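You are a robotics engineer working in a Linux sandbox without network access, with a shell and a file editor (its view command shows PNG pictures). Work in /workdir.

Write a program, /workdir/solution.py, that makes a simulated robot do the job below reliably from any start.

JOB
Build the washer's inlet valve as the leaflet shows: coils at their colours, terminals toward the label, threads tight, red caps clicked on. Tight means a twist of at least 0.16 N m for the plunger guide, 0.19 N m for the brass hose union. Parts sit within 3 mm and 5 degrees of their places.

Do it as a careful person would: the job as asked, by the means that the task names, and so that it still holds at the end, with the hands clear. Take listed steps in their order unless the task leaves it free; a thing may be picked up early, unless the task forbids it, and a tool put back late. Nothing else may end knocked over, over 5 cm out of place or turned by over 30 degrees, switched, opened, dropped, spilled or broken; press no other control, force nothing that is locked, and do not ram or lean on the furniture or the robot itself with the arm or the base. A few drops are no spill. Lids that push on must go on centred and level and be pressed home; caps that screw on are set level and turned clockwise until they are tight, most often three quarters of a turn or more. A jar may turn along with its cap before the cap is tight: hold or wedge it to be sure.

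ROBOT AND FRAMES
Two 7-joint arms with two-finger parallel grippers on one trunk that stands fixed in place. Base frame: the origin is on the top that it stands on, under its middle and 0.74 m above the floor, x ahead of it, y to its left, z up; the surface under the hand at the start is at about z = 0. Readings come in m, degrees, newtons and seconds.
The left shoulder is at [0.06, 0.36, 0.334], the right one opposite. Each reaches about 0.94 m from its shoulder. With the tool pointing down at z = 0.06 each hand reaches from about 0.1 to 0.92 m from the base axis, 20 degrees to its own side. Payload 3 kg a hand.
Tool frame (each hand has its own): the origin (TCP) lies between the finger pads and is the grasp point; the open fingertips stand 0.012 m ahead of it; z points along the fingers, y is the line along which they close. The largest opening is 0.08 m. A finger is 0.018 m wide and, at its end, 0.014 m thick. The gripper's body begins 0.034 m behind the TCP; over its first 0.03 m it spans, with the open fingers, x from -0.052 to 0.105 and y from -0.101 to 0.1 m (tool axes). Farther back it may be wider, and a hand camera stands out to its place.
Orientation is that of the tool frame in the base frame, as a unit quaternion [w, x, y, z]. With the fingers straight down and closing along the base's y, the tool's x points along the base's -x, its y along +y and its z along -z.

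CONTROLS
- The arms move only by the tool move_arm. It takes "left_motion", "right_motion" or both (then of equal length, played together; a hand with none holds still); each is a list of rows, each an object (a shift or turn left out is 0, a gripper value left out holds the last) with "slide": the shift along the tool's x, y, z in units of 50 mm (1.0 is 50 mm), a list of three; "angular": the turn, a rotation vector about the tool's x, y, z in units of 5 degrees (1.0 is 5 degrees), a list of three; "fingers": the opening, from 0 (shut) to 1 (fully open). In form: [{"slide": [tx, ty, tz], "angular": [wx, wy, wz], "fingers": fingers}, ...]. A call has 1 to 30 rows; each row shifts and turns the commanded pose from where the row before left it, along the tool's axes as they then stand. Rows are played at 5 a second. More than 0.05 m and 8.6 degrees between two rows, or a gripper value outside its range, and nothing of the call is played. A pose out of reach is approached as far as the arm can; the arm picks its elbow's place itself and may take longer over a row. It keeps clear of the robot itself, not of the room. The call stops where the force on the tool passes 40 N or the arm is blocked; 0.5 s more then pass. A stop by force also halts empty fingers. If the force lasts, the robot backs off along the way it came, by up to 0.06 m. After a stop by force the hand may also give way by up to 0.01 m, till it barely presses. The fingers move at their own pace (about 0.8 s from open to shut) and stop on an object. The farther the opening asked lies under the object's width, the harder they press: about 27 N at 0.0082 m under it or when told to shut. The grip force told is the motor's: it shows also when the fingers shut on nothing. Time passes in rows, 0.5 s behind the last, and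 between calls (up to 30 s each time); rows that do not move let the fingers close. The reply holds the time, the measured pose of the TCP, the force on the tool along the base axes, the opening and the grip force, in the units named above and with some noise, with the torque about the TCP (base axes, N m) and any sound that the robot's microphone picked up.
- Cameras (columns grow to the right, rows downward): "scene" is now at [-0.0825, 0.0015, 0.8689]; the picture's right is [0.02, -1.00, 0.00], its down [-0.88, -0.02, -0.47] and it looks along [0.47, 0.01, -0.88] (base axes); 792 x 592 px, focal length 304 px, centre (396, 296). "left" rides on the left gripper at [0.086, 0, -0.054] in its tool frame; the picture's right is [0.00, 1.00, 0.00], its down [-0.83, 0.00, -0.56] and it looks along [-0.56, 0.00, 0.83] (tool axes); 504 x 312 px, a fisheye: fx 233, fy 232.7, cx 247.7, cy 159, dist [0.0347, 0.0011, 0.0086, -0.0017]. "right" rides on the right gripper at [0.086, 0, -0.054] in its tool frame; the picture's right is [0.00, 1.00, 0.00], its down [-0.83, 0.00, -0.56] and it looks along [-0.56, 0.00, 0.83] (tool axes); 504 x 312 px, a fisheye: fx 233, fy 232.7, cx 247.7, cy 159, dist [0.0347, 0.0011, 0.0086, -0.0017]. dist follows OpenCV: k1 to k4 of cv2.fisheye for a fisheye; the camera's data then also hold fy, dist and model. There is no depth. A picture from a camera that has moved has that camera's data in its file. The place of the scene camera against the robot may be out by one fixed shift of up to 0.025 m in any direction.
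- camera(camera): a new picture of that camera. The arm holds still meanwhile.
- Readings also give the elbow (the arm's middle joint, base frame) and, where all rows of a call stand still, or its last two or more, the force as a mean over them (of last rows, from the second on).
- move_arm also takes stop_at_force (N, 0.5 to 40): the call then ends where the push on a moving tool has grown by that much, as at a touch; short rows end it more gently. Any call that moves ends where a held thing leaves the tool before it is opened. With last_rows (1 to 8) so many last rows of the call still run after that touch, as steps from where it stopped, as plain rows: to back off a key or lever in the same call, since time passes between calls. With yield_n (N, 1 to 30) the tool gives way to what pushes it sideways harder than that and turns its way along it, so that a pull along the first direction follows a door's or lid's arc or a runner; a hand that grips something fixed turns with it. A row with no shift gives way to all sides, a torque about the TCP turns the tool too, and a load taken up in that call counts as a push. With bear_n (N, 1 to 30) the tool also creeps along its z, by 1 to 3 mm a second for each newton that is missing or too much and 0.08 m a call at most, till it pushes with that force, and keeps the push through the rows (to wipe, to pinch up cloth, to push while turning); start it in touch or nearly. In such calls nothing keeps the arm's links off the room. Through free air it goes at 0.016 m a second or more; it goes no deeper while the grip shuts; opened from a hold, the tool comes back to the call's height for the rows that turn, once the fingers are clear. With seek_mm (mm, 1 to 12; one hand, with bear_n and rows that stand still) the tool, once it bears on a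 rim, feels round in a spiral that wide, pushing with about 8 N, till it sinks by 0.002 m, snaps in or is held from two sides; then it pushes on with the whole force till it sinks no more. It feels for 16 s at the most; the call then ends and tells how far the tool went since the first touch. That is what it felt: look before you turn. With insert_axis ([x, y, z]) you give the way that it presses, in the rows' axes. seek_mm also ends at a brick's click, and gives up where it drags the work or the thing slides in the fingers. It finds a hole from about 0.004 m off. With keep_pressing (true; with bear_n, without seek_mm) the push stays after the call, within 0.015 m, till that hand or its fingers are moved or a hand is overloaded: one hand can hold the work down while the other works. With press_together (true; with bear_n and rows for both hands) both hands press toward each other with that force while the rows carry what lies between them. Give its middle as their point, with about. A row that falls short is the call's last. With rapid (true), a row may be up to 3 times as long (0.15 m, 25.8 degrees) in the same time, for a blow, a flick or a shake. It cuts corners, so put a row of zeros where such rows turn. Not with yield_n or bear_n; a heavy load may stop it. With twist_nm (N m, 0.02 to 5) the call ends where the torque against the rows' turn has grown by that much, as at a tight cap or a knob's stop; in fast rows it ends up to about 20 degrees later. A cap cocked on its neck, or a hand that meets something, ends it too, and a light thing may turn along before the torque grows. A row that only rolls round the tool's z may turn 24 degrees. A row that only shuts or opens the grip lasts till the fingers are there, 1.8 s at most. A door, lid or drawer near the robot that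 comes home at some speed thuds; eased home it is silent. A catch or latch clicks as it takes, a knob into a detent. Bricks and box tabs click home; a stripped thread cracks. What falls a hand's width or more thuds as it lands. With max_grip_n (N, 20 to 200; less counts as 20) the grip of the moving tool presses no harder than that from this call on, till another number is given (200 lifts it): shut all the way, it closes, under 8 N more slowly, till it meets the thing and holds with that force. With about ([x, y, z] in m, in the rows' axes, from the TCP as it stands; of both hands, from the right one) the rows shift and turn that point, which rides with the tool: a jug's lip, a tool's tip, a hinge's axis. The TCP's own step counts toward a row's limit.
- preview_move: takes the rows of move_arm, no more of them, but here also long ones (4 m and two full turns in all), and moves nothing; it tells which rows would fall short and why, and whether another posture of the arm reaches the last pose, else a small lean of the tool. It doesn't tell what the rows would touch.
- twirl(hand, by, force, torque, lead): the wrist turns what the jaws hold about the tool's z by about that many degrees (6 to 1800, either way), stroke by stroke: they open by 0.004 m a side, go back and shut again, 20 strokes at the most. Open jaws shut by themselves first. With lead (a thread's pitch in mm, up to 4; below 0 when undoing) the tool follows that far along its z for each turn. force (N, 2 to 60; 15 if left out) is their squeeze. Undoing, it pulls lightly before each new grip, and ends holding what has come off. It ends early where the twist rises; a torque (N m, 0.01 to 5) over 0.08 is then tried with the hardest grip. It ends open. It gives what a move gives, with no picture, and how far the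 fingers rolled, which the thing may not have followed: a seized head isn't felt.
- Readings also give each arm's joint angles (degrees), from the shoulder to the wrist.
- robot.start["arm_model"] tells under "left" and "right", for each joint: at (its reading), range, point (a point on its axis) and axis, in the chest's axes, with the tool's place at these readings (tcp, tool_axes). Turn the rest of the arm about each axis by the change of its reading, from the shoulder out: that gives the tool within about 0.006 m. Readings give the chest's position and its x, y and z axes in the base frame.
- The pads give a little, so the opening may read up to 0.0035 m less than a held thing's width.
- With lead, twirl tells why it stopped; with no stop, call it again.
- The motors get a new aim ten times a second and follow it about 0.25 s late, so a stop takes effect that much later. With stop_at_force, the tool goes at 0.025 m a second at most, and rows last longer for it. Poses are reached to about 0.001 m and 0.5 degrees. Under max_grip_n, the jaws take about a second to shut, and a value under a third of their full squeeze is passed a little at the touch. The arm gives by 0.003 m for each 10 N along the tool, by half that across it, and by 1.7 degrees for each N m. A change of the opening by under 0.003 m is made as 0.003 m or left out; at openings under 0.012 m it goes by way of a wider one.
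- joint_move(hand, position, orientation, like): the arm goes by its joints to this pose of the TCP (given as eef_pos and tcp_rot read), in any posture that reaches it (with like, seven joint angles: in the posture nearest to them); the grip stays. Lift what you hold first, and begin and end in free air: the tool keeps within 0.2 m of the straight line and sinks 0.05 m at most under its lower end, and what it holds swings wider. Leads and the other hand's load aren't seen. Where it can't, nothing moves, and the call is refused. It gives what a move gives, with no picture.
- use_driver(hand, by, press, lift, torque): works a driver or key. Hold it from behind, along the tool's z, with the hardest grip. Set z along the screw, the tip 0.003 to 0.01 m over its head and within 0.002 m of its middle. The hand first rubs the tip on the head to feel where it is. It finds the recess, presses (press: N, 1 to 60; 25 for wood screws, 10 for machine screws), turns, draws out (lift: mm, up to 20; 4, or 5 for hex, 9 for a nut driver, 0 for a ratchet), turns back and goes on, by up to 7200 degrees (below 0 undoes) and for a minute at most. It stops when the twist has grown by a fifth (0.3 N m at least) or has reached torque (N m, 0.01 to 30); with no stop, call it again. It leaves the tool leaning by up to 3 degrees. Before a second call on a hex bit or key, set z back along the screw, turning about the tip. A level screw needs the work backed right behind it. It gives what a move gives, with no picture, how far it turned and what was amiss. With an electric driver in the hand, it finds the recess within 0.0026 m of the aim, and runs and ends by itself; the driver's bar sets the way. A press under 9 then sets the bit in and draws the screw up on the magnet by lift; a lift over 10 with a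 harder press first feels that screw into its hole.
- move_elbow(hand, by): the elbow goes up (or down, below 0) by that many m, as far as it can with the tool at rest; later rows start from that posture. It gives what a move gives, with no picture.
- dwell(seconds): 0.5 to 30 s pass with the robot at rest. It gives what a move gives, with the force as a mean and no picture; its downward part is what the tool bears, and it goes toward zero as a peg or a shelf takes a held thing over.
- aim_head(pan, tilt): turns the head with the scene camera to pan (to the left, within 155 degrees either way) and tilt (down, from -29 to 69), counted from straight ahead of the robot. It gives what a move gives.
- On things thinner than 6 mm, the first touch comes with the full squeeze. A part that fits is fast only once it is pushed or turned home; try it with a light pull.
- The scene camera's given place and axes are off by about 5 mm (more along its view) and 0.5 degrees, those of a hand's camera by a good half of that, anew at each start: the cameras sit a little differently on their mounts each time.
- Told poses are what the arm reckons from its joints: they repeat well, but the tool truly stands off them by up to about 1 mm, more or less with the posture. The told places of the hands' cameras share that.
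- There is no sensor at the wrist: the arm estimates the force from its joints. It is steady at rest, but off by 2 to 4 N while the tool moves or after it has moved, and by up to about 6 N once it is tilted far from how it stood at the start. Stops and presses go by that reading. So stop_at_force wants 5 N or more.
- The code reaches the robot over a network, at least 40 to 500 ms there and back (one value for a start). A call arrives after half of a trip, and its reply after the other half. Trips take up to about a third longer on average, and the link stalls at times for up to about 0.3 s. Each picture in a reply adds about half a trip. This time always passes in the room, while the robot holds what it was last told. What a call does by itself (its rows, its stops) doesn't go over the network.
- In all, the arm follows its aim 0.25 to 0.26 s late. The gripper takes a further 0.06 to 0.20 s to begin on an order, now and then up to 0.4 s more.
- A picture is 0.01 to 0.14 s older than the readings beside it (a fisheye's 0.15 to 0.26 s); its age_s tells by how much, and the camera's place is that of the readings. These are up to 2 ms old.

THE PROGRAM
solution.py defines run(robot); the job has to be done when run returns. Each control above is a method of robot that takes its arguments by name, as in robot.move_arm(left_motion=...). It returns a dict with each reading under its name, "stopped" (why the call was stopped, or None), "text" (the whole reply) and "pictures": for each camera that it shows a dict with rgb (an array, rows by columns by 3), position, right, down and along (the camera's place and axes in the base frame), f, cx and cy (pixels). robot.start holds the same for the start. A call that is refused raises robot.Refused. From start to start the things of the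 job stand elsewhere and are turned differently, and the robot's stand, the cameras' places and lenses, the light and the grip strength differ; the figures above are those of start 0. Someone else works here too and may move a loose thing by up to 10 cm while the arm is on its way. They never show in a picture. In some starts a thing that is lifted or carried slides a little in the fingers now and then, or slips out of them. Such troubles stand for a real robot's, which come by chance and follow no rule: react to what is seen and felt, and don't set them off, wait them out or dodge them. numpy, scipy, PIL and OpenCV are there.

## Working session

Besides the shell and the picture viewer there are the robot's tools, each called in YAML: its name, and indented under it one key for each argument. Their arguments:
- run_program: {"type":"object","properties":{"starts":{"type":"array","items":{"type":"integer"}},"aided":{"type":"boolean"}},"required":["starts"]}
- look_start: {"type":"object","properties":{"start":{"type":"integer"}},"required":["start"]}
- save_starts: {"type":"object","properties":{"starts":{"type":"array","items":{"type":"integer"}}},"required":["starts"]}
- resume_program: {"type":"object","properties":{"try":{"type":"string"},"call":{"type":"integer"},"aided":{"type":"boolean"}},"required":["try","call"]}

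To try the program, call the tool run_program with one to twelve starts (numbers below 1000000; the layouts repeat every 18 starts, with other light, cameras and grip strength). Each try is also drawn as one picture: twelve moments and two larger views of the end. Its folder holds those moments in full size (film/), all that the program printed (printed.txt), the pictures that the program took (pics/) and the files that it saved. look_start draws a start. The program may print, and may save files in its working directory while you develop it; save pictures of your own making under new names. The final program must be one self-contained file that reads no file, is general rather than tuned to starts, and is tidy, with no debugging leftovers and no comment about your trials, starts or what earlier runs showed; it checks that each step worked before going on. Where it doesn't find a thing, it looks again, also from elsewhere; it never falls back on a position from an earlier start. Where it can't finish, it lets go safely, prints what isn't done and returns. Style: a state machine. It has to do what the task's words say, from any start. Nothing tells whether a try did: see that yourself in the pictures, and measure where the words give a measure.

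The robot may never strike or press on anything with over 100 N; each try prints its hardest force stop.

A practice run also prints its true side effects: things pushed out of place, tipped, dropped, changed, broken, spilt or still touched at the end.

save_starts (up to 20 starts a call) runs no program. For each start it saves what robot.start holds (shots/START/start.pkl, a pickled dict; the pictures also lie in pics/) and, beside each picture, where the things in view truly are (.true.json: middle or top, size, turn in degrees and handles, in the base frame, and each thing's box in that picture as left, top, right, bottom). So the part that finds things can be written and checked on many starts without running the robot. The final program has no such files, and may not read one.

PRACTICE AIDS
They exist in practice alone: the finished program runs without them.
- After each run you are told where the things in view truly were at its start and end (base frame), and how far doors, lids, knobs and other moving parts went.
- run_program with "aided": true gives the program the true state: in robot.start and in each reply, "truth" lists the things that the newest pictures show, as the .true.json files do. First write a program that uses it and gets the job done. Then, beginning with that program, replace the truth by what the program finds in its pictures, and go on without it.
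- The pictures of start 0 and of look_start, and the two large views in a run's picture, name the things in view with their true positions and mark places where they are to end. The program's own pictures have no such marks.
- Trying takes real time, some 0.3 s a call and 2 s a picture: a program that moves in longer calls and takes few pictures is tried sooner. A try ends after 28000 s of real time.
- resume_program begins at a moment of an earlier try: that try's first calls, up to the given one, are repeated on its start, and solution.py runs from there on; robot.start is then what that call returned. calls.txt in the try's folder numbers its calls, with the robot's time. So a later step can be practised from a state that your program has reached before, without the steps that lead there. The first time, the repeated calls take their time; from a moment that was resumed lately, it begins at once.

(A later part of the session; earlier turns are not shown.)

```bash
cd /workdir; cat w/src/f_arm.py w/src/g_find.py
```

```text
# ---------------------------------------------------------------- the arms

class Trouble(Exception):
    """A step did not go as planned."""


class Dropped(Trouble):
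    """The part has left the fingers."""


class Arm:
    NEAREST, FARTHEST = 213, 705      # how near to the shoulder and how far from it the wrist's middle gets
    WRIST = np.array([0.0, 0.0, -207.0])

    def __init__(self, robot, side):
        self.robot, self.side = robot, side
        self.sign = 1 if side == 'left' else -1
        self.shoulder = np.array([60.0, 360.0 * self.sign])
        self.parking = tool_pose((330, 620 * self.sign, 330), 40 * self.sign)
        self.reading = robot.start
        self.mount, self.white, self.valve = None, 1.0, None      # known once its camera is calibrated
        self.barred, self.heard = [], ''                          # poses that it did not reach, sounds since its last grip

    def call(self, control, **arguments):
        """Gives why the call was stopped, or None."""
        self.reading = getattr(self.robot, control)(**arguments)
        self.heard += str(self.reading.get('heard') or '')
        if 'left the tool' in (self.reading['stopped'] or ''):
            raise Dropped('the part slipped out of the fingers')
        return self.reading['stopped']

    @property
    def pose(self):
        w, x, y, z = self.reading[f'{self.side}_tcp_rot']
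        pose = shift(*np.array(self.reading[f'{self.side}_eef_pos']) * 1000)
        pose[:3, :3] = Rotation.from_quat([x, y, z, w]).as_matrix()
        return pose

    @property
    def opening(self):
        return self.reading[f'{self.side}_gripper_width'] * 1000

    def look(self):
        picture = self.robot.camera(camera=self.side)['pictures'][self.side]
        return View(picture, self.mount, self.white, [Thing(fingers_shape(self.opening), self.pose)])

    def spoke(self, pose):
        """The level way from the shoulder to the wrist."""
        return apply(pose, self.WRIST)[:2] - self.shoulder

    def span(self, pose):
        """The distance from the shoulder to the wrist's middle, which lies 88 mm off the tool's axis."""
        way = pose[:3, :3].T @ (apply(pose, self.WRIST) - (*self.shoulder, 334))
        return np.hypot(length(way[:2]) - 88, way[2])

    def easy_yaw(self, point):
        """The yaw at which the last joint is in the middle of its range."""
        return heading(point[:2] - self.shoulder) - 45 * self.sign

    def split(self, pose):
        """A pose's yaw, counted the way the last joint can turn, and its lean as a rotation vector."""
        _, _, z, w = Rotation.from_matrix((pose @ DOWN)[:3, :3]).as_quat()
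        middle = self.easy_yaw(apply(pose, self.WRIST))
        yaw = middle + wrap(np.degrees(2 * np.arctan2(z, w)) - middle)
        return yaw, rotation_vector(turn('z', -yaw) @ pose @ DOWN)

    def strain(self, pose):
        """From 0 for an easy pose to 1 at the limit of what the arm is likely to reach."""
        if any(apart(pose, other) < 12 and np.abs(pose - other)[:3, :3].max() < 0.15 for other in self.barred):
            return np.inf
        wrist, spoke = apply(pose, self.WRIST), self.spoke(pose)
        mast = length(self.shoulder + spoke * np.clip(-self.shoulder @ spoke / (spoke @ spoke), 0, 1))
        neighbour = length(np.array([wrist[:2], pose[:2, 3]]) - self.shoulder * (1, -1)).min()
        return max(0, (abs(self.split(pose)[0] - self.easy_yaw(wrist)) - 100) / 50, (180 - mast) / 35, (235 - neighbour) / 40,
                   1 + max(self.NEAREST - self.span(pose), self.span(pose) - self.FARTHEST) / 50)

    def line(self, start, goal, step=45.0, angle=8.4):
        """The poses along the straight way from start to goal."""
        (yaw0, lean0), (yaw1, lean1) = self.split(start), self.split(goal)
        way = goal[:3, 3] - start[:3, 3]
        count = int(np.ceil(max(1e-3, length(way) / step, (abs(yaw1 - yaw0) + length(lean1 - lean0)) / angle)))
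        return [shift(*start[:3, 3] + share * way) @ turn('z', yaw0 + share * (yaw1 - yaw0))
                @ nudge([0, 0, 0, *lean0 + share * (lean1 - lean0)]) @ DOWN
                for share in np.arange(1, count + 1) / count]

    def route(self, start, goal, relief, points):
        """Up, across and down to goal, so that the points, which ride with the tool, pass low over everything."""
        poses = [start, *self.line(start, goal, 12, 4)]
        steps = np.arange(len(poses))
        for _ in range(3):
            for step, pose in enumerate(poses):
                spoke = self.spoke(pose)
                out = np.clip(self.NEAREST + 35 - self.span(pose), 0, 5 * min(step, steps[-1] - step))
                poses[step] = shift(*spoke * out / length(spoke)) @ pose
            need = np.array([pose[2, 3] + max(0, 12 - relief.gap(apply(pose, points), 9)) for pose in poses])
            need = np.max(need - 12 * np.maximum(np.abs(steps[:, None] - steps) - 1, 0), axis=1)
            need = np.minimum(np.maximum.accumulate(need), np.maximum.accumulate(need[::-1])[::-1])
            poses = [shift(z=height - pose[2, 3]) @ pose for pose, height in zip(poses, need)]
        way = [start]
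        for stop in (poses[0], *poses[:-1:2], poses[-1], poses[-1], goal, goal, goal):
            way += self.line(way[-1], stop, 35)
        return way[1:]

    def rows(self, poses):
        steps = [inverse(last) @ pose for last, pose in zip([self.pose, *poses], poses)]
        return [{'slide': (step[:3, 3] / 50).tolist(), 'angular': (rotation_vector(step) / 5).tolist()} for step in steps]

    def reaches(self, *routes):
        some = [pose for route in routes for pose in (*route[:-1:1 + len(route) // (25 // len(routes))], route[-1])]
        reply = self.robot.preview_move(**{f'{self.side}_motion': self.rows(some)})
        say('   preview', len(some), reply['text'][:230]) if 'every row is in reach' not in reply else None  #DBG
        return 'every row is in reach' in reply

    def follow(self, poses, **options):
        """Plays the poses. Gives why it was stopped, or None."""
        rows = self.rows(poses)
        for first in range(0, len(rows), 30):
            if self.call('move_arm', **{f'{self.side}_motion': rows[first:first + 30]}, **options):
                break
        return self.reading['stopped']

    def go(self, poses):
        """Plays a way through free air."""
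        if self.follow(poses) or length(self.pose[:3, 3] - poses[-1][:3, 3]) > 4:
            raise Trouble(f'the {self.side} hand did not get where it was sent')

    def rise(self, height):
        goal = shift(z=height) @ self.pose
        self.go([*self.line(self.pose, goal, 6), goal])

    def lower(self, goal, step=1.0, force=7):
        """Goes slowly straight down onto goal. Gives whether it touched something."""
        over = shift(z=self.pose[2, 3] - goal[2, 3]) @ goal
        return bool(self.follow(self.line(self.pose, over) + self.line(over, goal, step), stop_at_force=force))

    def press(self, force, **options):
        """Bears straight down with a force."""
        axis = (self.pose[:3, :3].T @ -UP).tolist()
        self.follow([self.pose] * 10, bear_n=force, insert_axis=axis, **options)

    def fingers(self, opening):
        self.heard = ''
        self.call('move_arm', **{f'{self.side}_motion': [{'fingers': float(np.clip(opening / 80, 0, 1))}]})

    def twirl(self, by, force, torque):
        """Screws what is between the fingers. Gives whether it has come tight."""
        return 'twist' in (self.call('twirl', hand=self.side, by=by, force=force, torque=torque, lead=2.0) or '')

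    @property
    def crooked(self):
        return abs(self.reading[f'{self.side}_joint angles'][2]) > 25

    def straighten(self):
        """Brings the elbow back over the line from the shoulder to the wrist. The hand has to be high in free air."""
        swing = heading(self.spoke(self.pose))
        self.call('joint_move', hand=self.side, position=list(self.reading[f'{self.side}_eef_pos']),
                  orientation=list(self.reading[f'{self.side}_tcp_rot']),
                  like=[-swing, 0, 0, 125, 0, 55, self.split(self.pose)[0] - swing])
        say('   straightened', self.reading[f'{self.side}_joint angles'])  #DBG


# ---------------------------------------------------------------- finding things

def find_valve(view, low, high, step, yaws):
    """The likeliest pose of the valve between two corners of the bench, with its score."""
    places = grid(low, high, step)
    scores = np.array([scan([view], VALVE, turn('z', yaw), places) for yaw in yaws])
    which, where = np.unravel_index(scores.argmax(), scores.shape)
    return scores[which, where], Thing(VALVE, shift(*places[where]) @ turn('z', yaws[which]))


def label_white(views, valve):
    """How the views show the white of the valve's label."""
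    points = np.array([[-88, side * y, 12.3] for side in (-1, 1) for y in range(70, 105, 3)], float)
    colours = np.vstack([view.sample('rgb', pixels[view.shows(pixels)])
                         for view in views for pixels in [view.visible(valve, points, view.covers)[1]]])
    return np.median(colours / (colours.mean(1, keepdims=True) + 1e-6), 0)


def seat_colours(views, valve):
    """The colours of the dots at the three seats, or None if they are not plain to see."""
    patches = [[(-18.1, y + dy, z) for dy in range(-5, 6) for z in range(18, 33)] if y else
               [(x, dy, 30.1) for x in range(-38, -23) for dy in range(-5, 6)] for y in SEAT_Y]

    def likeness(patch, colour):
        shown = [view.sample(colour, pixels) * view.sample('clear', pixels)
                 for view in views for pixels in [view.visible(valve, np.array(patch, float))[1]]]
        return max(np.sort(values)[-20:].sum() / 20 for values in shown)

    table = np.array([[likeness(patch, colour) for colour in COLOURS] for patch in patches])
    say('   dots', (table * 100).round().tolist())  #DBG
    ranked = sorted((np.prod(table[range(3), order] + 0.05), order) for order in itertools.permutations(range(3)))
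    return [COLOURS[number] for number in ranked[-1][1]] if ranked[-1][0] > 4 * ranked[-2][0] else None


def wall(valve, foot):
    """The heights of the leaflet, which leans back from a line so far behind the valve."""
    return np.clip(1.7 * (apply(inverse(valve.pose), Relief.points(1))[..., 0] - foot), 0, TALLEST)


def map_bench(views, valve, known):
    """Gives the trays, and the ground's heights: whatever is not bare bench, a tray or known is taken to be tall."""
    points = Relief.points(2)
    bench, tray, weights = np.zeros((3, *points.shape[:2]), np.float32)
    for view in views:
        distance = length(points - view.eye)
        near = distance < 480
        likeness = np.zeros_like(bench)
        pixels, raised = view.project(points[near]), view.project(points[near] + 8 * UP)
        likeness[near] = view.sample('bench', pixels) * view.sample('clear', pixels)
        bench = np.maximum(bench, cv2.blur(likeness, (3, 3)))
        weight = view.sample('clear', raised) * (distance[near] / 200) ** -4
        tray[near] += view.sample('tray', raised) * weight
        weights[near] += weight

    def patches(mask):
        mask = cv2.morphologyEx(mask.astype(np.uint8), cv2.MORPH_OPEN, np.ones((3, 3)))
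        count, labels, stats, _ = cv2.connectedComponentsWithStats(mask)
        return [labels == number for number in sorted(range(1, count), key=lambda n: -stats[n, cv2.CC_STAT_AREA])[:6]]

    trays = []
    for patch in patches(tray > 0.4 * weights + 1e-3):
        middle, size, yaw = cv2.minAreaRect(points[patch][:, :2].astype(np.float32))
        if 2000 < patch.sum() and max(size) < 400 and length(middle - valve.pose[:2, 3]) < 400:
            long = size[0] > size[1]
            trays.append(Thing(tray_shape(max(size) / 2 + 1, min(size) / 2 + 1), shift(*middle) @ turn('z', yaw + 90 * (not long))))
    free = patches((bench > 0.4) | (Relief(0, [valve, *trays, *known]).height(points, 12) > 0))[0]
    rise = 3.4 * cv2.distanceTransform((~free).astype(np.uint8), cv2.DIST_L2, 5)
    local = apply(inverse(valve.pose), points)
    behind = local[~free & (local[..., 0] > 150) & (np.abs(local[..., 1]) < 100), 0]
    ground = cv2.resize(np.minimum(rise, TALLEST), Relief.SIZE[::-1])
    return trays, np.maximum(ground, wall(valve, behind.min(initial=300)))


def find_parts(views, kinds, places, others):
    """Finds upright parts of the kinds listed. A site that looks like several kinds goes to the one that needs it most."""
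    finds = []
    for kind in dict.fromkeys(kinds):
        attitudes = [turn('z', yaw) for yaw in np.arange(0, 360 / kind.sides, 10)] if kind.sides else [np.eye(4)]
        found = spot(views, kind.shape, attitudes, places, kinds.count(kind) + (1 if kind.sides else 6), others, kind.twins)
        finds += [(score / kind.least, Part(kind.shape, thing.pose, kind)) for score, thing in found]
        say('  ', kind.name, *(f'{score:.2f}@{thing.pose[0, 3]:.0f},{thing.pose[1, 3]:.0f}' for score, thing in found[:4]))  #DBG
    finds = sorted((find for find in finds if find[0] > 1), key=lambda find: find[0])
    merits, parts = np.zeros((len(kinds), len(finds))), {}
    for merit, part in finds:
        site = max(number for number, (_, other) in enumerate(finds) if length(other.middle[:2] - part.middle[:2]) < 16)
        for row in (row for row, kind in enumerate(kinds) if kind is part.kind):
            merits[row, site], parts[row, site] = np.log(merit), part
    return [parts[pair] for pair in zip(*linear_sum_assignment(merits, maximize=True)) if pair in parts]
```

```bash
cd /workdir; cat w/src/h_bench.py; cat w/src/z_dbg.py
```

```text
# ---------------------------------------------------------------- the workplace

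ROOM_COSTS = (np.inf, 200, 80, 40, 20, 8, 0)


def grip_pose(kind, yaw, tilt=0.0, deeper=0.0):
    """The tool's pose in the frame of an upright part, with the middle of the pads on its axis."""
    height = kind.tips - deeper + 12 * np.cos(np.radians(tilt)) + 9 * abs(np.sin(np.radians(tilt)))
    pose = tool_pose((0, 0, height), yaw, tilt)
    return shift(*-3.5 * pose[:2, 2]) @ pose


def grips(kind, exact):
    """The ways to take an upright part, as a cost, the grip and the hand's offset before it shuts.

    Only a square grip is exact enough to fit a part that is not round."""
    if not kind.sides:
        return [(2 * tilt, grip_pose(kind, yaw, tilt, tilt / 30), 0) for yaw in range(0, 360, 15) for tilt in (0, 12, 22, 32, 40, 47)]
    yaws, asides = 90 + np.arange(0, 360, 360 / kind.sides), (0, 7, -7, 14, -14, 20, -20) if kind is BAR else (0,)
    ways = [(8 * tilt + 2 * abs(aside), grip_pose(kind, yaw, tilt), aside) for yaw in yaws for tilt in (0, 12) for aside in asides]
    if kind is not BAR and not exact:
        ways += [(2 * tilt - 3 * deeper, grip_pose(kind, yaw, tilt, deeper), 0)
                 for yaw in (0, 180) for tilt in (22, 32, 40, 47) for deeper in (0, 4, 8)]
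    return ways


@dataclass
class Plan:
    """A way to take a part to a target. grip is the tool's pose in the part's frame, aside its offset before it shuts."""
    cost: float
    arm: Arm
    part: Part
    grip: np.ndarray
    aside: float
    target: np.ndarray = None

    @property
    def opening(self):
        return self.part.kind.width + 10 + 2 * abs(self.aside)

    @property
    def take(self):
        return self.part.pose @ self.grip @ shift(y=self.aside)


class Bench:
    """What the robot knows of its workplace, and the moves that depend on it. One arm works while the other is parked."""

    def __init__(self, robot):
        self.arms = [Arm(robot, 'right'), Arm(robot, 'left')]
        self.arm, self.valve, self.ground = None, None, TALLEST
        self.trays, self.stands, self.loose, self.fitted = [], [], [], []
        self.views = []

    def others(self, but=None):
        """The things that may hide another."""
        return [thing for thing in (self.valve, *self.fitted, *self.loose) if thing and thing is not but]

    def relief(self, but=None, more=()):
        return Relief(self.ground, [*self.others(but), *self.trays, *self.stands, *more])

    def route(self, arm, start, goal, load=np.zeros((0, 3))):
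        return arm.route(start, goal, self.relief(), np.vstack([PALM, finger_points(round(arm.opening)), load]))

    def straighten(self, arm):
        """Takes a hand high up and untwists its arm there."""
        high = shift(z=max(0, TALLEST + 70 - arm.pose[2, 3])) @ arm.pose
        arm.follow(arm.line(arm.pose, high))
        if arm.pose[2, 3] > TALLEST + 50:
            arm.straighten()

    def travel(self, arm, goal, load=np.zeros((0, 3))):
        """Takes a hand, and the points of its load, over everything to goal."""
        if not arm.reaches(self.route(arm, arm.pose, goal, load)):
            if arm.crooked:
                self.straighten(arm)
            if not arm.reaches(self.route(arm, arm.pose, goal, load)):
                arm.barred.append(goal)
                raise Trouble(f'the {arm.side} hand does not reach there')
        arm.go(self.route(arm, arm.pose, goal, load))

    def rehearse(self, plan):
        """Whether the arm reaches both ends of a plan. An end that it does not reach is barred from later plans."""
        arm, ends = plan.arm, (plan.take, plan.target @ plan.grip)
        self.use(arm)
        load = apply(inverse(plan.grip), plan.part.shape.skin[:, :3])
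        carry = self.route(arm, *ends, load)
        for _ in range(2):
            fetch = self.route(arm, arm.pose, ends[0])
            if arm.reaches(fetch, carry):
                return True
            if not arm.crooked:
                break
            self.straighten(arm)
        arm.barred.append(ends[arm.reaches(fetch)])
        return False

    def park(self, arm):
        if length(arm.pose[:3, 3] - arm.parking[:3, 3]) > 20:
            self.travel(arm, arm.parking)
        if arm.crooked:
            arm.straighten()

    def able(self):
        """The arms that can work on the valve."""
        return [arm for arm in self.arms if arm.strain(tool_pose(self.valve.pose[:3, 3], arm.easy_yaw(self.valve.pose[:, 3]))) < 0.9]

    def use(self, arm):
        if arm is not self.arm:
            for other in self.arms:
                if other is not arm:
                    self.park(other)
            self.arm = arm
        if arm.mount is None:
            self.calibrate(arm)

    def calibrate(self, arm):
        """Looks at the valve from five sides, and fits both its pose and the mount of the hand's camera."""
        views, seeds, guess = [], [], self.valve.pose
        arm.fingers(80)
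        for offset, roll in (((0, 0, 200), -130), ((10, 45, 160), -65), ((20, -45, 160), 0), ((40, 0, 160), 65), ((-10, 0, 150), 130)):
            point = apply(guess, offset)
            self.travel(arm, tool_pose(point, arm.easy_yaw(point) + roll * arm.sign * -1))
            view, reach = arm.look(), 16 if seeds else 45
            yaws = heading(guess[:, 0]) + np.array([-3, 0, 3] if seeds else [-8, -4, 0, 4, 8])
            score, seed = find_valve(view, guess[:2, 3] - reach, guess[:2, 3] + reach, 1.5, yaws)
            say('   valve view', score, seed.pose[:2, 3])  #DBG
            if score > 0.2:
                guess = seed.pose
                fit(seed, [view], [3, 3, 3, 0.5, 0.5, 2], reaches=(5, 4, 3, 2, 1.5))
                views.append(view)
                seeds.append(seed)
        if len(views) < 4:
            raise Trouble(f'the {arm.side} hand does not see the valve')
        valve = Thing(VALVE, guess)
        arm.mount = fit(valve, views, [5, 5, 0, 0, 0, 2], self.fitted, (20, 3, 2, 1.2, 1.2), mount=np.eye(4), seeds=seeds)
        arm.valve, arm.white = valve.pose, label_white(views, valve)
        for view in views:
            view.rebalance(arm.white)
        if not self.views:
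            self.valve = valve
        self.views += views
        say('calibrated', arm.side, valve.pose[:2, 3], heading(valve.pose[:, 0]), six(np.eye(4), arm.mount))  #DBG

    def look_at(self, target, distance, yaw=0.0, tilt=0.0):
        """A picture of a point, taken as nearly as may be at that yaw and tilt."""
        relief, options = self.relief(), []
        for turned, tilted, more in itertools.product(range(-180, 180, 15), (0, 15, 30), (0, 40, 80)):
            pose = viewpoint(target, distance + more, yaw + turned, tilted)
            if relief.room(shift(z=-12) @ pose, 80) == 6:
                options += [(abs(turned) + 2 * abs(tilted - tilt) + more + 150 * arm.strain(pose) + 250 * (arm is not self.arm), arm, pose)
                            for arm in self.able() if arm.strain(pose) < 0.8]
        for _, arm, pose in sorted(options, key=lambda option: option[0])[:8]:
            self.use(arm)
            if arm.opening < 70:
                arm.fingers(80)
            with contextlib.suppress(Trouble):
                self.travel(arm, pose)
                return [arm.look()]
        return []

    def resting_places(self, kind, near, relief):
        """Poses on the bare bench where a part has room to stand, those near a point first."""
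        places = np.array([place for place in apply(self.valve.pose, grid((-270, -400), (150, 400), 12))
                           if kind is BAR or min(arm.strain(tool_pose(place, 0)) for arm in self.able()) < 0.2])
        poses = []
        for yaw in range(0, 180, 15) if kind is BAR else (0,):
            turned = attitude(self.valve.pose) @ turn('z', yaw)
            outline = places[:, None] + apply(turned, kind.shape.skin[::3, :3])
            poses += [shift(*place) @ turned for place in places[relief.height(outline, 14).max(1) < 0.5]]
        return sorted(poses, key=lambda pose: length(pose[:2, 3] - near[:2]))

    def plan(self, part, targets, exact=False, relief=None):
        """The easiest way to take a part to one of the targets, of which the first are the best; None if there is none."""
        kind, here = part.kind, self.relief(but=part)
        there, rooms = relief or here, {}

        def effort(arm, pose, relief, opening):
            strain = max(arm.strain(pose), arm.strain(shift(z=40) @ pose))
            key = (*np.round(pose, 2).flat, opening)
            if strain < 1 and key not in rooms:
                rooms[key] = relief.room(pose, opening)
            return 60 * strain ** 2 + ROOM_COSTS[rooms[key]] if strain < 1 else np.inf

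        plans = []
        for arm, (cost, grip, aside) in itertools.product(self.able(), grips(kind, exact)):
            plans.append(Plan(cost + 25 * (arm is not self.arm), arm, part, grip, aside))
            plans[-1].cost += effort(arm, plans[-1].take, here, plans[-1].opening)
            plans[-1].cost += 0.05 * abs(arm.split(plans[-1].take)[0] - arm.split(arm.pose)[0])
        best = Plan(np.inf, None, part, None, 0)
        for plan in sorted(plans, key=lambda plan: plan.cost):
            for target in targets:
                cost = plan.cost + 0.3 * length(target[:3, 3] - targets[0][:3, 3])
                if cost >= best.cost:
                    continue
                cost += effort(plan.arm, target @ plan.grip, there, kind.width + 6)
                swing = abs(plan.arm.split(target @ plan.grip)[0] - plan.arm.split(plan.take)[0])
                cost += swing * (0.05 + 0.01 * (180 - lean(plan.take)))
                if cost < best.cost:
                    best = replace(plan, cost=cost, target=target)
        return best if best.arm else None
#DBG-FILE
import time as _time
np.set_printoptions(suppress=True, precision=1, linewidth=220)
import os as _os
def say(*a):
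    t=' '.join(f'{x:.2f}' if isinstance(x,(float,np.floating)) else str(x) for x in a)
    if _os.getcwd()=='/workdir' and _os.environ.get('DEV'): print(t)
    else: open('log.txt','a').write(t+'\n')
_n=[0]
def snap(name,view,things,centre=None,r=60,s=3):
    im=view.rgb[...,::-1].astype(np.float32);o=np.zeros(2)
    if centre is not None:
        c=view.project(centre).astype(int);im=cv2.getRectSubPix(im,(2*r+1,2*r+1),(float(c[0]),float(c[1])));o=c-r
    im=cv2.resize(np.clip(im*230/np.percentile(im,98),0,255).astype(np.uint8),None,fx=s,fy=s,interpolation=cv2.INTER_CUBIC)
    for t in things:
        for p in ((view.edges(t,[u for u in things if u is not t]+view.covers)[1]-o+0.5)*s-0.5): cv2.circle(im,(int(round(p[0])),int(round(p[1]))),0,(0,255,255),-1)
    _n[0]+=1
    im=im[::-1,::-1].copy();cv2.putText(im,f'{_n[0]} {name}',(3,13),0,0.45,(0,0,255),1)
    cv2.imwrite(f'dbg_{_n[0]:03d}_{name.replace(" ","_")}.jpg',im)
def six(a,b):
    d=inverse(a)@b;return np.r_[d[:3,3],rotation_vector(d)]
import pickle as _pickle
RESUME=None
class Counted:
    def __init__(self,r): self._r=r;self.n=0;self.start=r.start;self.Refused=r.Refused
    def __getattr__(self,k):
        def f(**a):
            self.n+=1;return getattr(self._r,k)(**a)
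        return f
def _table(job):
    t={'robot':job.robot,'VALVE':VALVE,'RESTS':RESTS,'HOLDER':HOLDER}
    t.update({k:v for k,v in globals().items() if isinstance(v,type) and k in ('Thing','Part','Shape','Arm','Bench','Plan','View','Kind')})
    for k in [DIAPHRAGM,PLUNGER,GUIDE,BAR,CAP,LIMITER,STRAINER,UNION,*COILS.values()]: t[k.name]=k;t[k.name+' shape']=k.shape
    return t
def dev_save(job,state):
    if state.name not in('CHOOSE','RECOVER','SEARCH','SCREW'): return
    ids={id(v):k for k,v in _table(job).items()}
    class P(_pickle.Pickler):
        def persistent_id(self,o): return ids.get(id(o))
    d=dict(job.__dict__);d['near_view']=None;views=job.bench.views;job.bench.views=[None]*bool(views);g=job.bench.ground
    first=not _os.path.exists('ground.npz')
    if first and np.ndim(g): np.savez_compressed('ground.npz',g=np.float16(g))
    job.bench.ground=None
    P(open(f'st_{job.robot.n}.pkl','wb')).dump((state.name,job.robot.n,d));job.bench.views=views;job.bench.ground=g
    say(f'[{job.robot.n}]') if state.name!='CHOOSE' else None
def dev_load(job,f):
    t=_table(job)
    class U(_pickle.Unpickler):
        def persistent_load(self,k): return t[k]
    name,n,d=U(open(f,'rb')).load();job.__dict__.update(d);job.bench.ground=np.load(_os.path.dirname(f)+'/ground.npz')['g'].astype(float)
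    job.robot.n=n;return State[name]
def dev_resume(job,state):
    if not RESUME: return state
    state=dev_load(job,RESUME)
    for a in job.bench.arms: a.call('dwell',seconds=0.5)
    return state
```

```bash
cd /workdir; cat w/src/i_job.py
```

```text
# ---------------------------------------------------------------- the job

class State(Enum):
    FIND_VALVE = auto()
    SURVEY = auto()
    CHOOSE = auto()
    SEARCH = auto()
    LOCATE = auto()
    GRASP = auto()
    INSERT = auto()
    SET_DOWN = auto()
    CHECK = auto()
    SCREW = auto()
    RECOVER = auto()
    FINISH = auto()
    DONE = auto()


class Job:
    """Each state is a method of the same name that gives the next state. A Trouble leads to RECOVER."""
    TROUBLES = 8      # so many are borne in one step

    def __init__(self, robot):
        self.robot, self.bench = robot, Bench(robot)
        self.steps, self.place = None, None     # what is still to be fitted, and the place that is worked at
        self.plan, self.hold = None, None       # hold is the part's pose in the tool's frame
        self.tight = False
        self.near_view, self.valve = None, None
        self.troubles, self.searches = 0, 0

    def run(self):
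        state = State.FIND_VALVE
        state = dev_resume(self, state)  #DBG
        while state is not State.DONE:
            dev_save(self, state)  #DBG
            try:
                state = getattr(self, state.name.lower())()
            except (Trouble, self.robot.Refused) as trouble:
                print(f'{state.name}: {trouble}')
                say(f'!! {state.name}: {trouble}')  #DBG
                self.troubles += 1
                if isinstance(trouble, Dropped):
                    self.hold = None
                state = State.DONE if state is State.FINISH else State.RECOVER if self.troubles < self.TROUBLES else State.FINISH
        if self.steps is None:
            print('Not done: nothing has been fitted.')
        elif self.steps:
            print('Not done:', ', '.join(place.kind.name for step in self.steps for place in step))
        else:
            print('The inlet valve is built.')

    @property
    def arm(self):
        return self.bench.arm

    def find_valve(self):
        """Looks with the head, with the arms put elsewhere each time, till the valve shows plainly."""
        bench, found = self.bench, []
        lookouts = [(), *((arm, arm.parking) for arm in bench.arms[::-1]),
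                    *((arm, tool_pose((420, 50 * arm.sign, 380), -40 * arm.sign)) for arm in bench.arms)]
        bench.arm, bench.valve, bench.ground = None, None, TALLEST
        for lookout in lookouts:
            if lookout:
                for arm in bench.arms:
                    if arm is not lookout[0]:
                        bench.park(arm)
                bench.travel(*lookout)
            view = View(self.robot.camera(camera='scene')['pictures']['scene'])
            found.append(find_valve(view, (220, -750), (560, 750), 3, (-8, 0, 8)))
            say('scene', found[-1][0], found[-1][1].pose[:2, 3])  #DBG
            if found[-1][0] > 0.3:
                break
        bench.valve = max(found, key=lambda pair: pair[0])[1]
        bench.ground = np.maximum(wall(bench.valve, 150), 115)
        if not bench.able():
            raise Trouble('no valve is seen within reach')
        bench.use(min(bench.able(), key=lambda arm: length(bench.valve.pose[:2, 3] - arm.shoulder)))
        return State.SURVEY

    def survey(self):
        """Finds the bar, the trays, the free bench, the parts on the trays and the colours of the seats."""
        bench, valve = self.bench, self.bench.valve
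        views, yaw = list(bench.views), heading(valve.pose[:, 0])
        for side in (1, -1):
            views += bench.look_at(apply(valve.pose, (-40, 270 * side, 0)), 300, yaw + 20 * self.troubles)
            if side > 0:
                views += bench.look_at(apply(valve.pose, (-20, 0, 30)), 200, yaw + 20 * self.troubles, 15)
        colours = seat_colours(views, valve)
        bars = spot(views, BAR.shape, [turn('z', yaw + turned) for turned in range(-30, 31, 4)],
                    apply(valve.pose, grid((60, -90), (170, 90), 2.5)) + REST_TOP * UP, 1, [valve])
        if not colours or not bars or bars[0][0] < BAR.least:
            raise Trouble('the bar or the coloured dots are not seen')
        bench.loose = [Part(BAR.shape, bars[0][1].pose, BAR)]
        bench.stands = [Thing(RESTS, shift(z=-REST_TOP) @ bars[0][1].pose)]
        bench.trays, _ = map_bench(views, valve, bench.loose + bench.stands)
        if len(bench.trays) < 2:
            raise Trouble('the trays are not seen')
        bench.ground = wall(valve, 150) + 70
        close = [view for tray in bench.trays for view in self.look_over(tray)]
        bench.trays, bench.ground = map_bench(views + close, valve, bench.loose + bench.stands)
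        self.steps = leaflet(colours)
        places = np.vstack([apply(tray.pose, grid(*(tray.shape.boxes[0][:2].T * 0.9), 1.5)) for tray in bench.trays])
        bench.loose += find_parts(close, self.missing(), places + TRAY_FLOOR * UP, [valve])
        bench.stands += [Thing(HOLDER, part.pose) for part in bench.loose if part.kind is PLUNGER]
        say('survey', colours, [kind.name for kind in self.missing()], self.arm.reading['time'])  #DBG
        self.troubles = 0
        return State.CHOOSE

    def look_over(self, tray):
        ends = sorted((apply(tray.pose, (along, 0, 10)) for along in (-85, 0, 85)), key=lambda point: point[0])
        return [view for point in ends for view in self.bench.look_at(point, 190)]

    def missing(self):
        kinds = [place.kind for step in self.steps for place in step]
        for part in self.bench.loose:
            kinds.remove(part.kind)
        return kinds

    def seat(self, place, height, valve=None):
        """The pose of a part at its place, with its foot at that height."""
        return (self.bench.valve.pose if valve is None else valve) @ shift(z=height - place.kind.home) @ place.pose

    def options(self):
        """Ways to go on, as pairs of a plan and the place that it leads to, if any.

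        First of all the bar is put on the bench, for the coils would keep the hand from its rests. A part that can't be
        fitted as it is taken is put on the bench too."""
        bench, front = self.bench, apply(self.bench.valve.pose, (-150, 0, 0))
        for bar in (part for part in bench.loose if part.kind is BAR and part.pose[2, 3] > REST_TOP / 2):
            built = bench.relief(bar, [Thing(place.shape, self.seat(place, place.kind.home)) for step in self.steps for place in step])
            return [(bench.plan(bar, bench.resting_places(BAR, front, built), relief=built), None)]
        places = {place.kind: place for place in reversed(self.steps[0])}
        parts, options = [part for part in bench.loose if part.kind in places], []
        for part in parts:
            kind = part.kind
            twins = kind.twins if kind is BAR else [np.eye(4)] if kind.sides else [turn('z', yaw) for yaw in range(0, 360, 15)]
            options.append((bench.plan(part, [self.seat(places[kind], kind.rest) @ twin for twin in twins], True), places[kind]))
        if any(plan for plan, _ in options):
            return options
        return [(bench.plan(part, bench.resting_places(part.kind, front, bench.relief(part))), None) for part in parts]

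    def choose(self):
        if not self.steps:
            return State.FINISH
        names = ' or '.join({place.kind.name for place in self.steps[0]})
        if not any(part.kind is place.kind for part in self.bench.loose for place in self.steps[0]) or (self.missing() and not self.searches):
            return State.SEARCH
        for _ in range(20):
            options = [option for option in self.options() if option[0]]
            if not options:
                break
            self.plan, self.place = min(options, key=lambda option: option[0].cost)
            p = self.plan; say(f'== [{self.robot.n}] {p.part.kind.name} t{self.arm.reading["time"]:.0f}', p.arm.side, f'cost {p.cost:.0f} at', p.part.pose[:3, 3], f'yaw {p.arm.split(p.take)[0]:.0f}>{p.arm.split(p.target @ p.grip)[0]:.0f} tilt {180 - lean(p.take):.0f} aside {p.aside} to', p.target[:3, 3], 'q3', p.arm.reading[p.arm.side + '_joint angles'][2])  #DBG
            if self.bench.rehearse(self.plan):
                return State.LOCATE
        raise Trouble(f'there is no way to take the {names}')

    def search(self):
        """Looks for the missing parts on the trays."""
        bench = self.bench
        self.searches += 1
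        for tray in bench.trays:
            places = apply(tray.pose, grid(*(tray.shape.boxes[0][:2].T * 0.9), 1.5)) + TRAY_FLOOR * UP
            places = places[Relief(0, bench.loose).height(places, 4) == 0]
            if self.missing():
                bench.loose += find_parts(self.look_over(tray), self.missing(), places, bench.others())
        if not any(part.kind is place.kind for part in bench.loose for place in self.steps[0]):
            raise Trouble(f'no {self.steps[0][0].kind.name} is found')
        return State.CHOOSE

    def locate(self):
        """Looks at the part and its neighbours from just above it."""
        bench, plan = self.bench, self.plan
        part, kind = plan.part, plan.part.kind
        bench.use(plan.arm)
        bench.travel(self.arm, shift(z=max(45, part.skin[:, 2].max() + 32 - plan.take[2, 3])) @ plan.take)
        self.arm.fingers(80 if kind.sides else 50)
        view = self.near_view = self.arm.look()
        places = part.pose[:3, 3] + grid((-6, -6), (6, 6), 1)
        found = spot([view], kind.shape, [attitude(part.pose)] * (1 + bool(kind.sides)), places, 1, bench.others(part))
        say('   locate', [(round(float(s), 2), six(part.pose, t.pose)) for s, t in found], ' '.join(f'{o.kind.name[-4:]}:{rate([view], o, bench.others(o)):.2f}' for o in bench.loose if o is not part and apart(o.pose, part.pose) < 110))  #DBG
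        if not found or found[0][0] < kind.least:
            snap('lost', view, [part], part.middle, 150, 2)  #DBG
            bench.loose.remove(part)
            self.searches = 0
            raise Trouble(f'the {kind.name} is no longer where it was')
        part.pose = found[0][1].pose
        return State.GRASP

    def grasp(self):
        bench, plan, arm = self.bench, self.plan, self.arm
        part, kind = plan.part, plan.part.kind
        arm.fingers(plan.opening)
        arm.go(arm.line(arm.pose, shift(z=part.skin[:, 2].max() + 20 - plan.take[2, 3]) @ plan.take, 10))
        if arm.lower(plan.take, 2.5, 8):
            raise Trouble('the fingers met something on their way down')
        view = arm.look()
        before = part.pose  #DBG
        fit(part, [self.near_view, view], [1, 1, 0.7, 0, 0, 2 * bool(kind.sides)], bench.others(part), (2, 1.5, 1.2))
        snap('grasp', view, [part], part.middle)  #DBG
        hold = inverse(arm.pose) @ part.pose
        say('   grasp', rate([view], part, bench.others(part)), 'refit', six(before, part.pose), 'off', six(inverse(plan.grip), hold))  #DBG
        hold[:3, :3], hold[1, 3] = inverse(plan.grip)[:3, :3], 0
        arm.fingers(kind.width - kind.squeeze)
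        bench.loose.remove(part)
        self.hold = hold
        say('   width', arm.opening, arm.reading[arm.side + '_grasp_force'])  #DBG
        if kind is not DIAPHRAGM and abs(arm.opening - kind.width + 1) > 3:
            raise Trouble(f'the fingers have not shut on the {kind.name} as they should')
        arm.rise(24)
        self.look_in_hand()
        return State.INSERT if self.place else State.SET_DOWN

    def carry(self, target):
        self.bench.travel(self.arm, target @ inverse(self.hold), apply(self.hold, self.plan.part.shape.skin[:, :3]))

    def look_in_hand(self):
        """Takes a picture, and learns from it how the part sits in the fingers."""
        view, part, tool = self.arm.look(), self.plan.part, self.arm.pose
        part.pose = tool @ self.hold
        across = np.cross(tool[:3, 1], UP)
        pivot = shift(*tool[:3, 3]) @ turn('z', heading(across))
        fit(part, [view], [0.5, 0.3, 0.5, 0, 1.5, 0.3 * bool(part.kind.sides)], reaches=(3, 2, 1.2, 1.2), pivot=pivot)
        say('   in hand', rate([view], part), six(pivot, part.pose @ inverse(tool @ self.hold) @ pivot), six(tool @ self.hold, part.pose)[:3])  #DBG
        if rate([view], part) < 0.5 * part.kind.least:
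            snap('gone', view, [part], part.middle)  #DBG
            raise Trouble(f'the {part.kind.name} is not seen in the fingers')
        self.hold = inverse(tool) @ part.pose
        return view

    def refit_valve(self, view, others):
        """The valve's pose as the working arm reckons it here."""
        valve = Thing(VALVE, self.arm.valve)
        fit(valve, [view], [0.5, 0.5, 0.3, 0, 0, 0.15], [*self.bench.fitted, *others], (2, 1.5, 1.2))
        say('   valve', six(self.arm.valve, valve.pose))  #DBG
        return valve.pose

    def insert(self):
        """Lowers the part onto its place, and feels for the way in where it catches."""
        arm, plan, kind = self.arm, self.plan, self.place.kind
        self.carry(shift(z=kind.entry + 12 - kind.rest) @ plan.target)
        view = self.look_in_hand()
        self.valve = self.refit_valve(view, [plan.part])
        snap('hover', view, [plan.part, Thing(VALVE, self.valve), *self.bench.fitted], None, s=2)  #DBG
        goal = self.valve @ inverse(self.bench.valve.pose) @ plan.target @ inverse(self.hold)

        def over():
            return arm.pose[2, 3] - goal[2, 3]

        for height in (7, 3):
            arm.lower(shift(z=kind.entry + height - kind.rest) @ goal)
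        say('   aim', (arm.pose - goal)[:2, 3], six(goal, arm.pose)[3:])  #DBG
        arm.lower(shift(z=-2) @ goal)
        say('   touch', over(), (arm.pose - goal)[:2, 3], arm.reading[arm.side + '_wrist_force'], bool(arm.reading['stopped']), arm.heard)  #DBG
        for attempt in range(3):
            if over() < 1.5:
                break
            if kind is CAP:
                arm.press(17)
            if over() > 1.5:
                arm.press(9, seek_mm=3)
            say('   seek', over(), (arm.pose - goal)[:2, 3], arm.reading['stopped'], arm.heard, {k: v for k, v in arm.reading.items() if 'seek' in k or 'felt' in k or 'touch' in k})  #DBG
            if over() > 1.5:
                arm.lower(shift(z=-2 - over()) @ arm.pose)
                say('   touch', over(), (arm.pose - goal)[:2, 3], arm.reading[arm.side + '_wrist_force'])  #DBG
        if over() > 1.5:
            raise Trouble(f'the {kind.name} does not go in')
        self.let_go()
        self.tight = False
        return State.CHECK

    def let_go(self):
        self.arm.fingers(self.plan.part.kind.width + 6)
        self.hold = None
        self.arm.rise(self.plan.part.shape.skin[:, 2].max() - self.plan.part.kind.tips + 25)

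    def set_down(self):
        arm, plan = self.arm, self.plan
        self.carry(shift(z=14) @ plan.target)
        self.look_in_hand()
        goal = plan.target @ inverse(self.hold)
        arm.lower(shift(z=3) @ goal, 2)
        arm.lower(shift(z=-2) @ goal, 0.5, 5)
        say('   down', (arm.pose - goal)[:3, 3], arm.reading[arm.side + '_wrist_force'], bool(arm.reading['stopped']))  #DBG
        plan.part.pose = shift(*(arm.pose - goal)[:2, 3]) @ plan.target
        self.let_go()
        self.bench.loose.append(plan.part)
        return State.CHOOSE

    def check(self):
        """Looks whether the part stands at its place."""
        bench, place, kind = self.bench, self.place, self.place.kind
        self.arm.fingers(60)
        view = self.arm.look()
        part = Part(kind.shape, self.seat(place, kind.home if self.tight else kind.rest, self.valve), kind)
        before = part.pose  #DBG
        others = [thing for thing in bench.others()]
        fit(part, [view], [0.5, 0.5, 1.5, 0, 0, 0], others)
        say('   check', rate([view], part, others), six(before, part.pose)[:3])  #DBG
        snap('check', view, [part, *others[:1 + len(bench.fitted)]], part.middle, 90, 2)  #DBG
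        if kind.home < kind.rest and not self.tight:
            return State.SCREW
        bench.fitted.append(Part(kind.shape, self.seat(place, kind.home), kind))
        self.steps[0].remove(place)
        self.steps = [step for step in self.steps if step]
        self.troubles = self.searches = 0
        return State.CHOOSE

    def screw(self):
        """Takes the part from straight above and turns it till it is tight. By the inlet the hand has 80 degrees of room."""
        bench, arm, kind = self.bench, self.arm, self.place.kind
        seat = self.seat(self.place, kind.rest, self.valve)
        yaw = 40 if kind is UNION else arm.easy_yaw(seat[:, 3]) - heading(seat[:, 0])
        grip = seat @ grip_pose(kind, yaw)
        arm.fingers(kind.width + 10)
        bench.travel(arm, shift(z=kind.shape.skin[:, 2].max() - kind.tips + 15) @ grip)
        if arm.lower(shift(z=6) @ grip, 2.5, 8) or arm.lower(grip):
            raise Trouble('the fingers met something on their way down')
        rolled = 0
        for _ in range(25 if kind is UNION else 4):
            stopped = arm.twirl(80, 30, 0.3) if kind is UNION else arm.twirl(1800, 60, 0.25)
            rolled += arm.reading['fingers rolled']
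            if kind is UNION or stopped:
                arm.go(arm.line(arm.pose, shift(z=arm.pose[2, 3] - grip[2, 3]) @ grip) + [shift(z=arm.pose[2, 3] - grip[2, 3]) @ grip])
            say('   twirl', rolled, stopped, arm.pose[2, 3] - grip[2, 3]) if stopped or kind is GUIDE else None  #DBG
            if stopped and arm.twirl(40, 60, 0.3 if kind is UNION else 0.25):
                break
        else:
            raise Trouble(f'the {kind.name} does not come tight')
        say('   tight', arm.reading['fingers rolled'], arm.pose[2, 3] - grip[2, 3])  #DBG
        self.let_go()
        self.tight = True
        return State.CHECK

    def recover(self):
        if self.steps is None:
            return State.SURVEY if self.bench.views else State.FIND_VALVE
        if self.hold is not None and self.plan.part.kind is not DIAPHRAGM:
            return State.FINISH
        self.hold = None
        self.arm.rise(30)
        return State.CHOOSE

    def finish(self):
        """Lets go, and parks the hands."""
        if self.hold is not None:
            self.let_go()
        for arm in self.bench.arms:
            self.bench.park(arm)
        return State.DONE


def run(robot):
    robot = Counted(robot)  #DBG
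    Job(robot).run()
```

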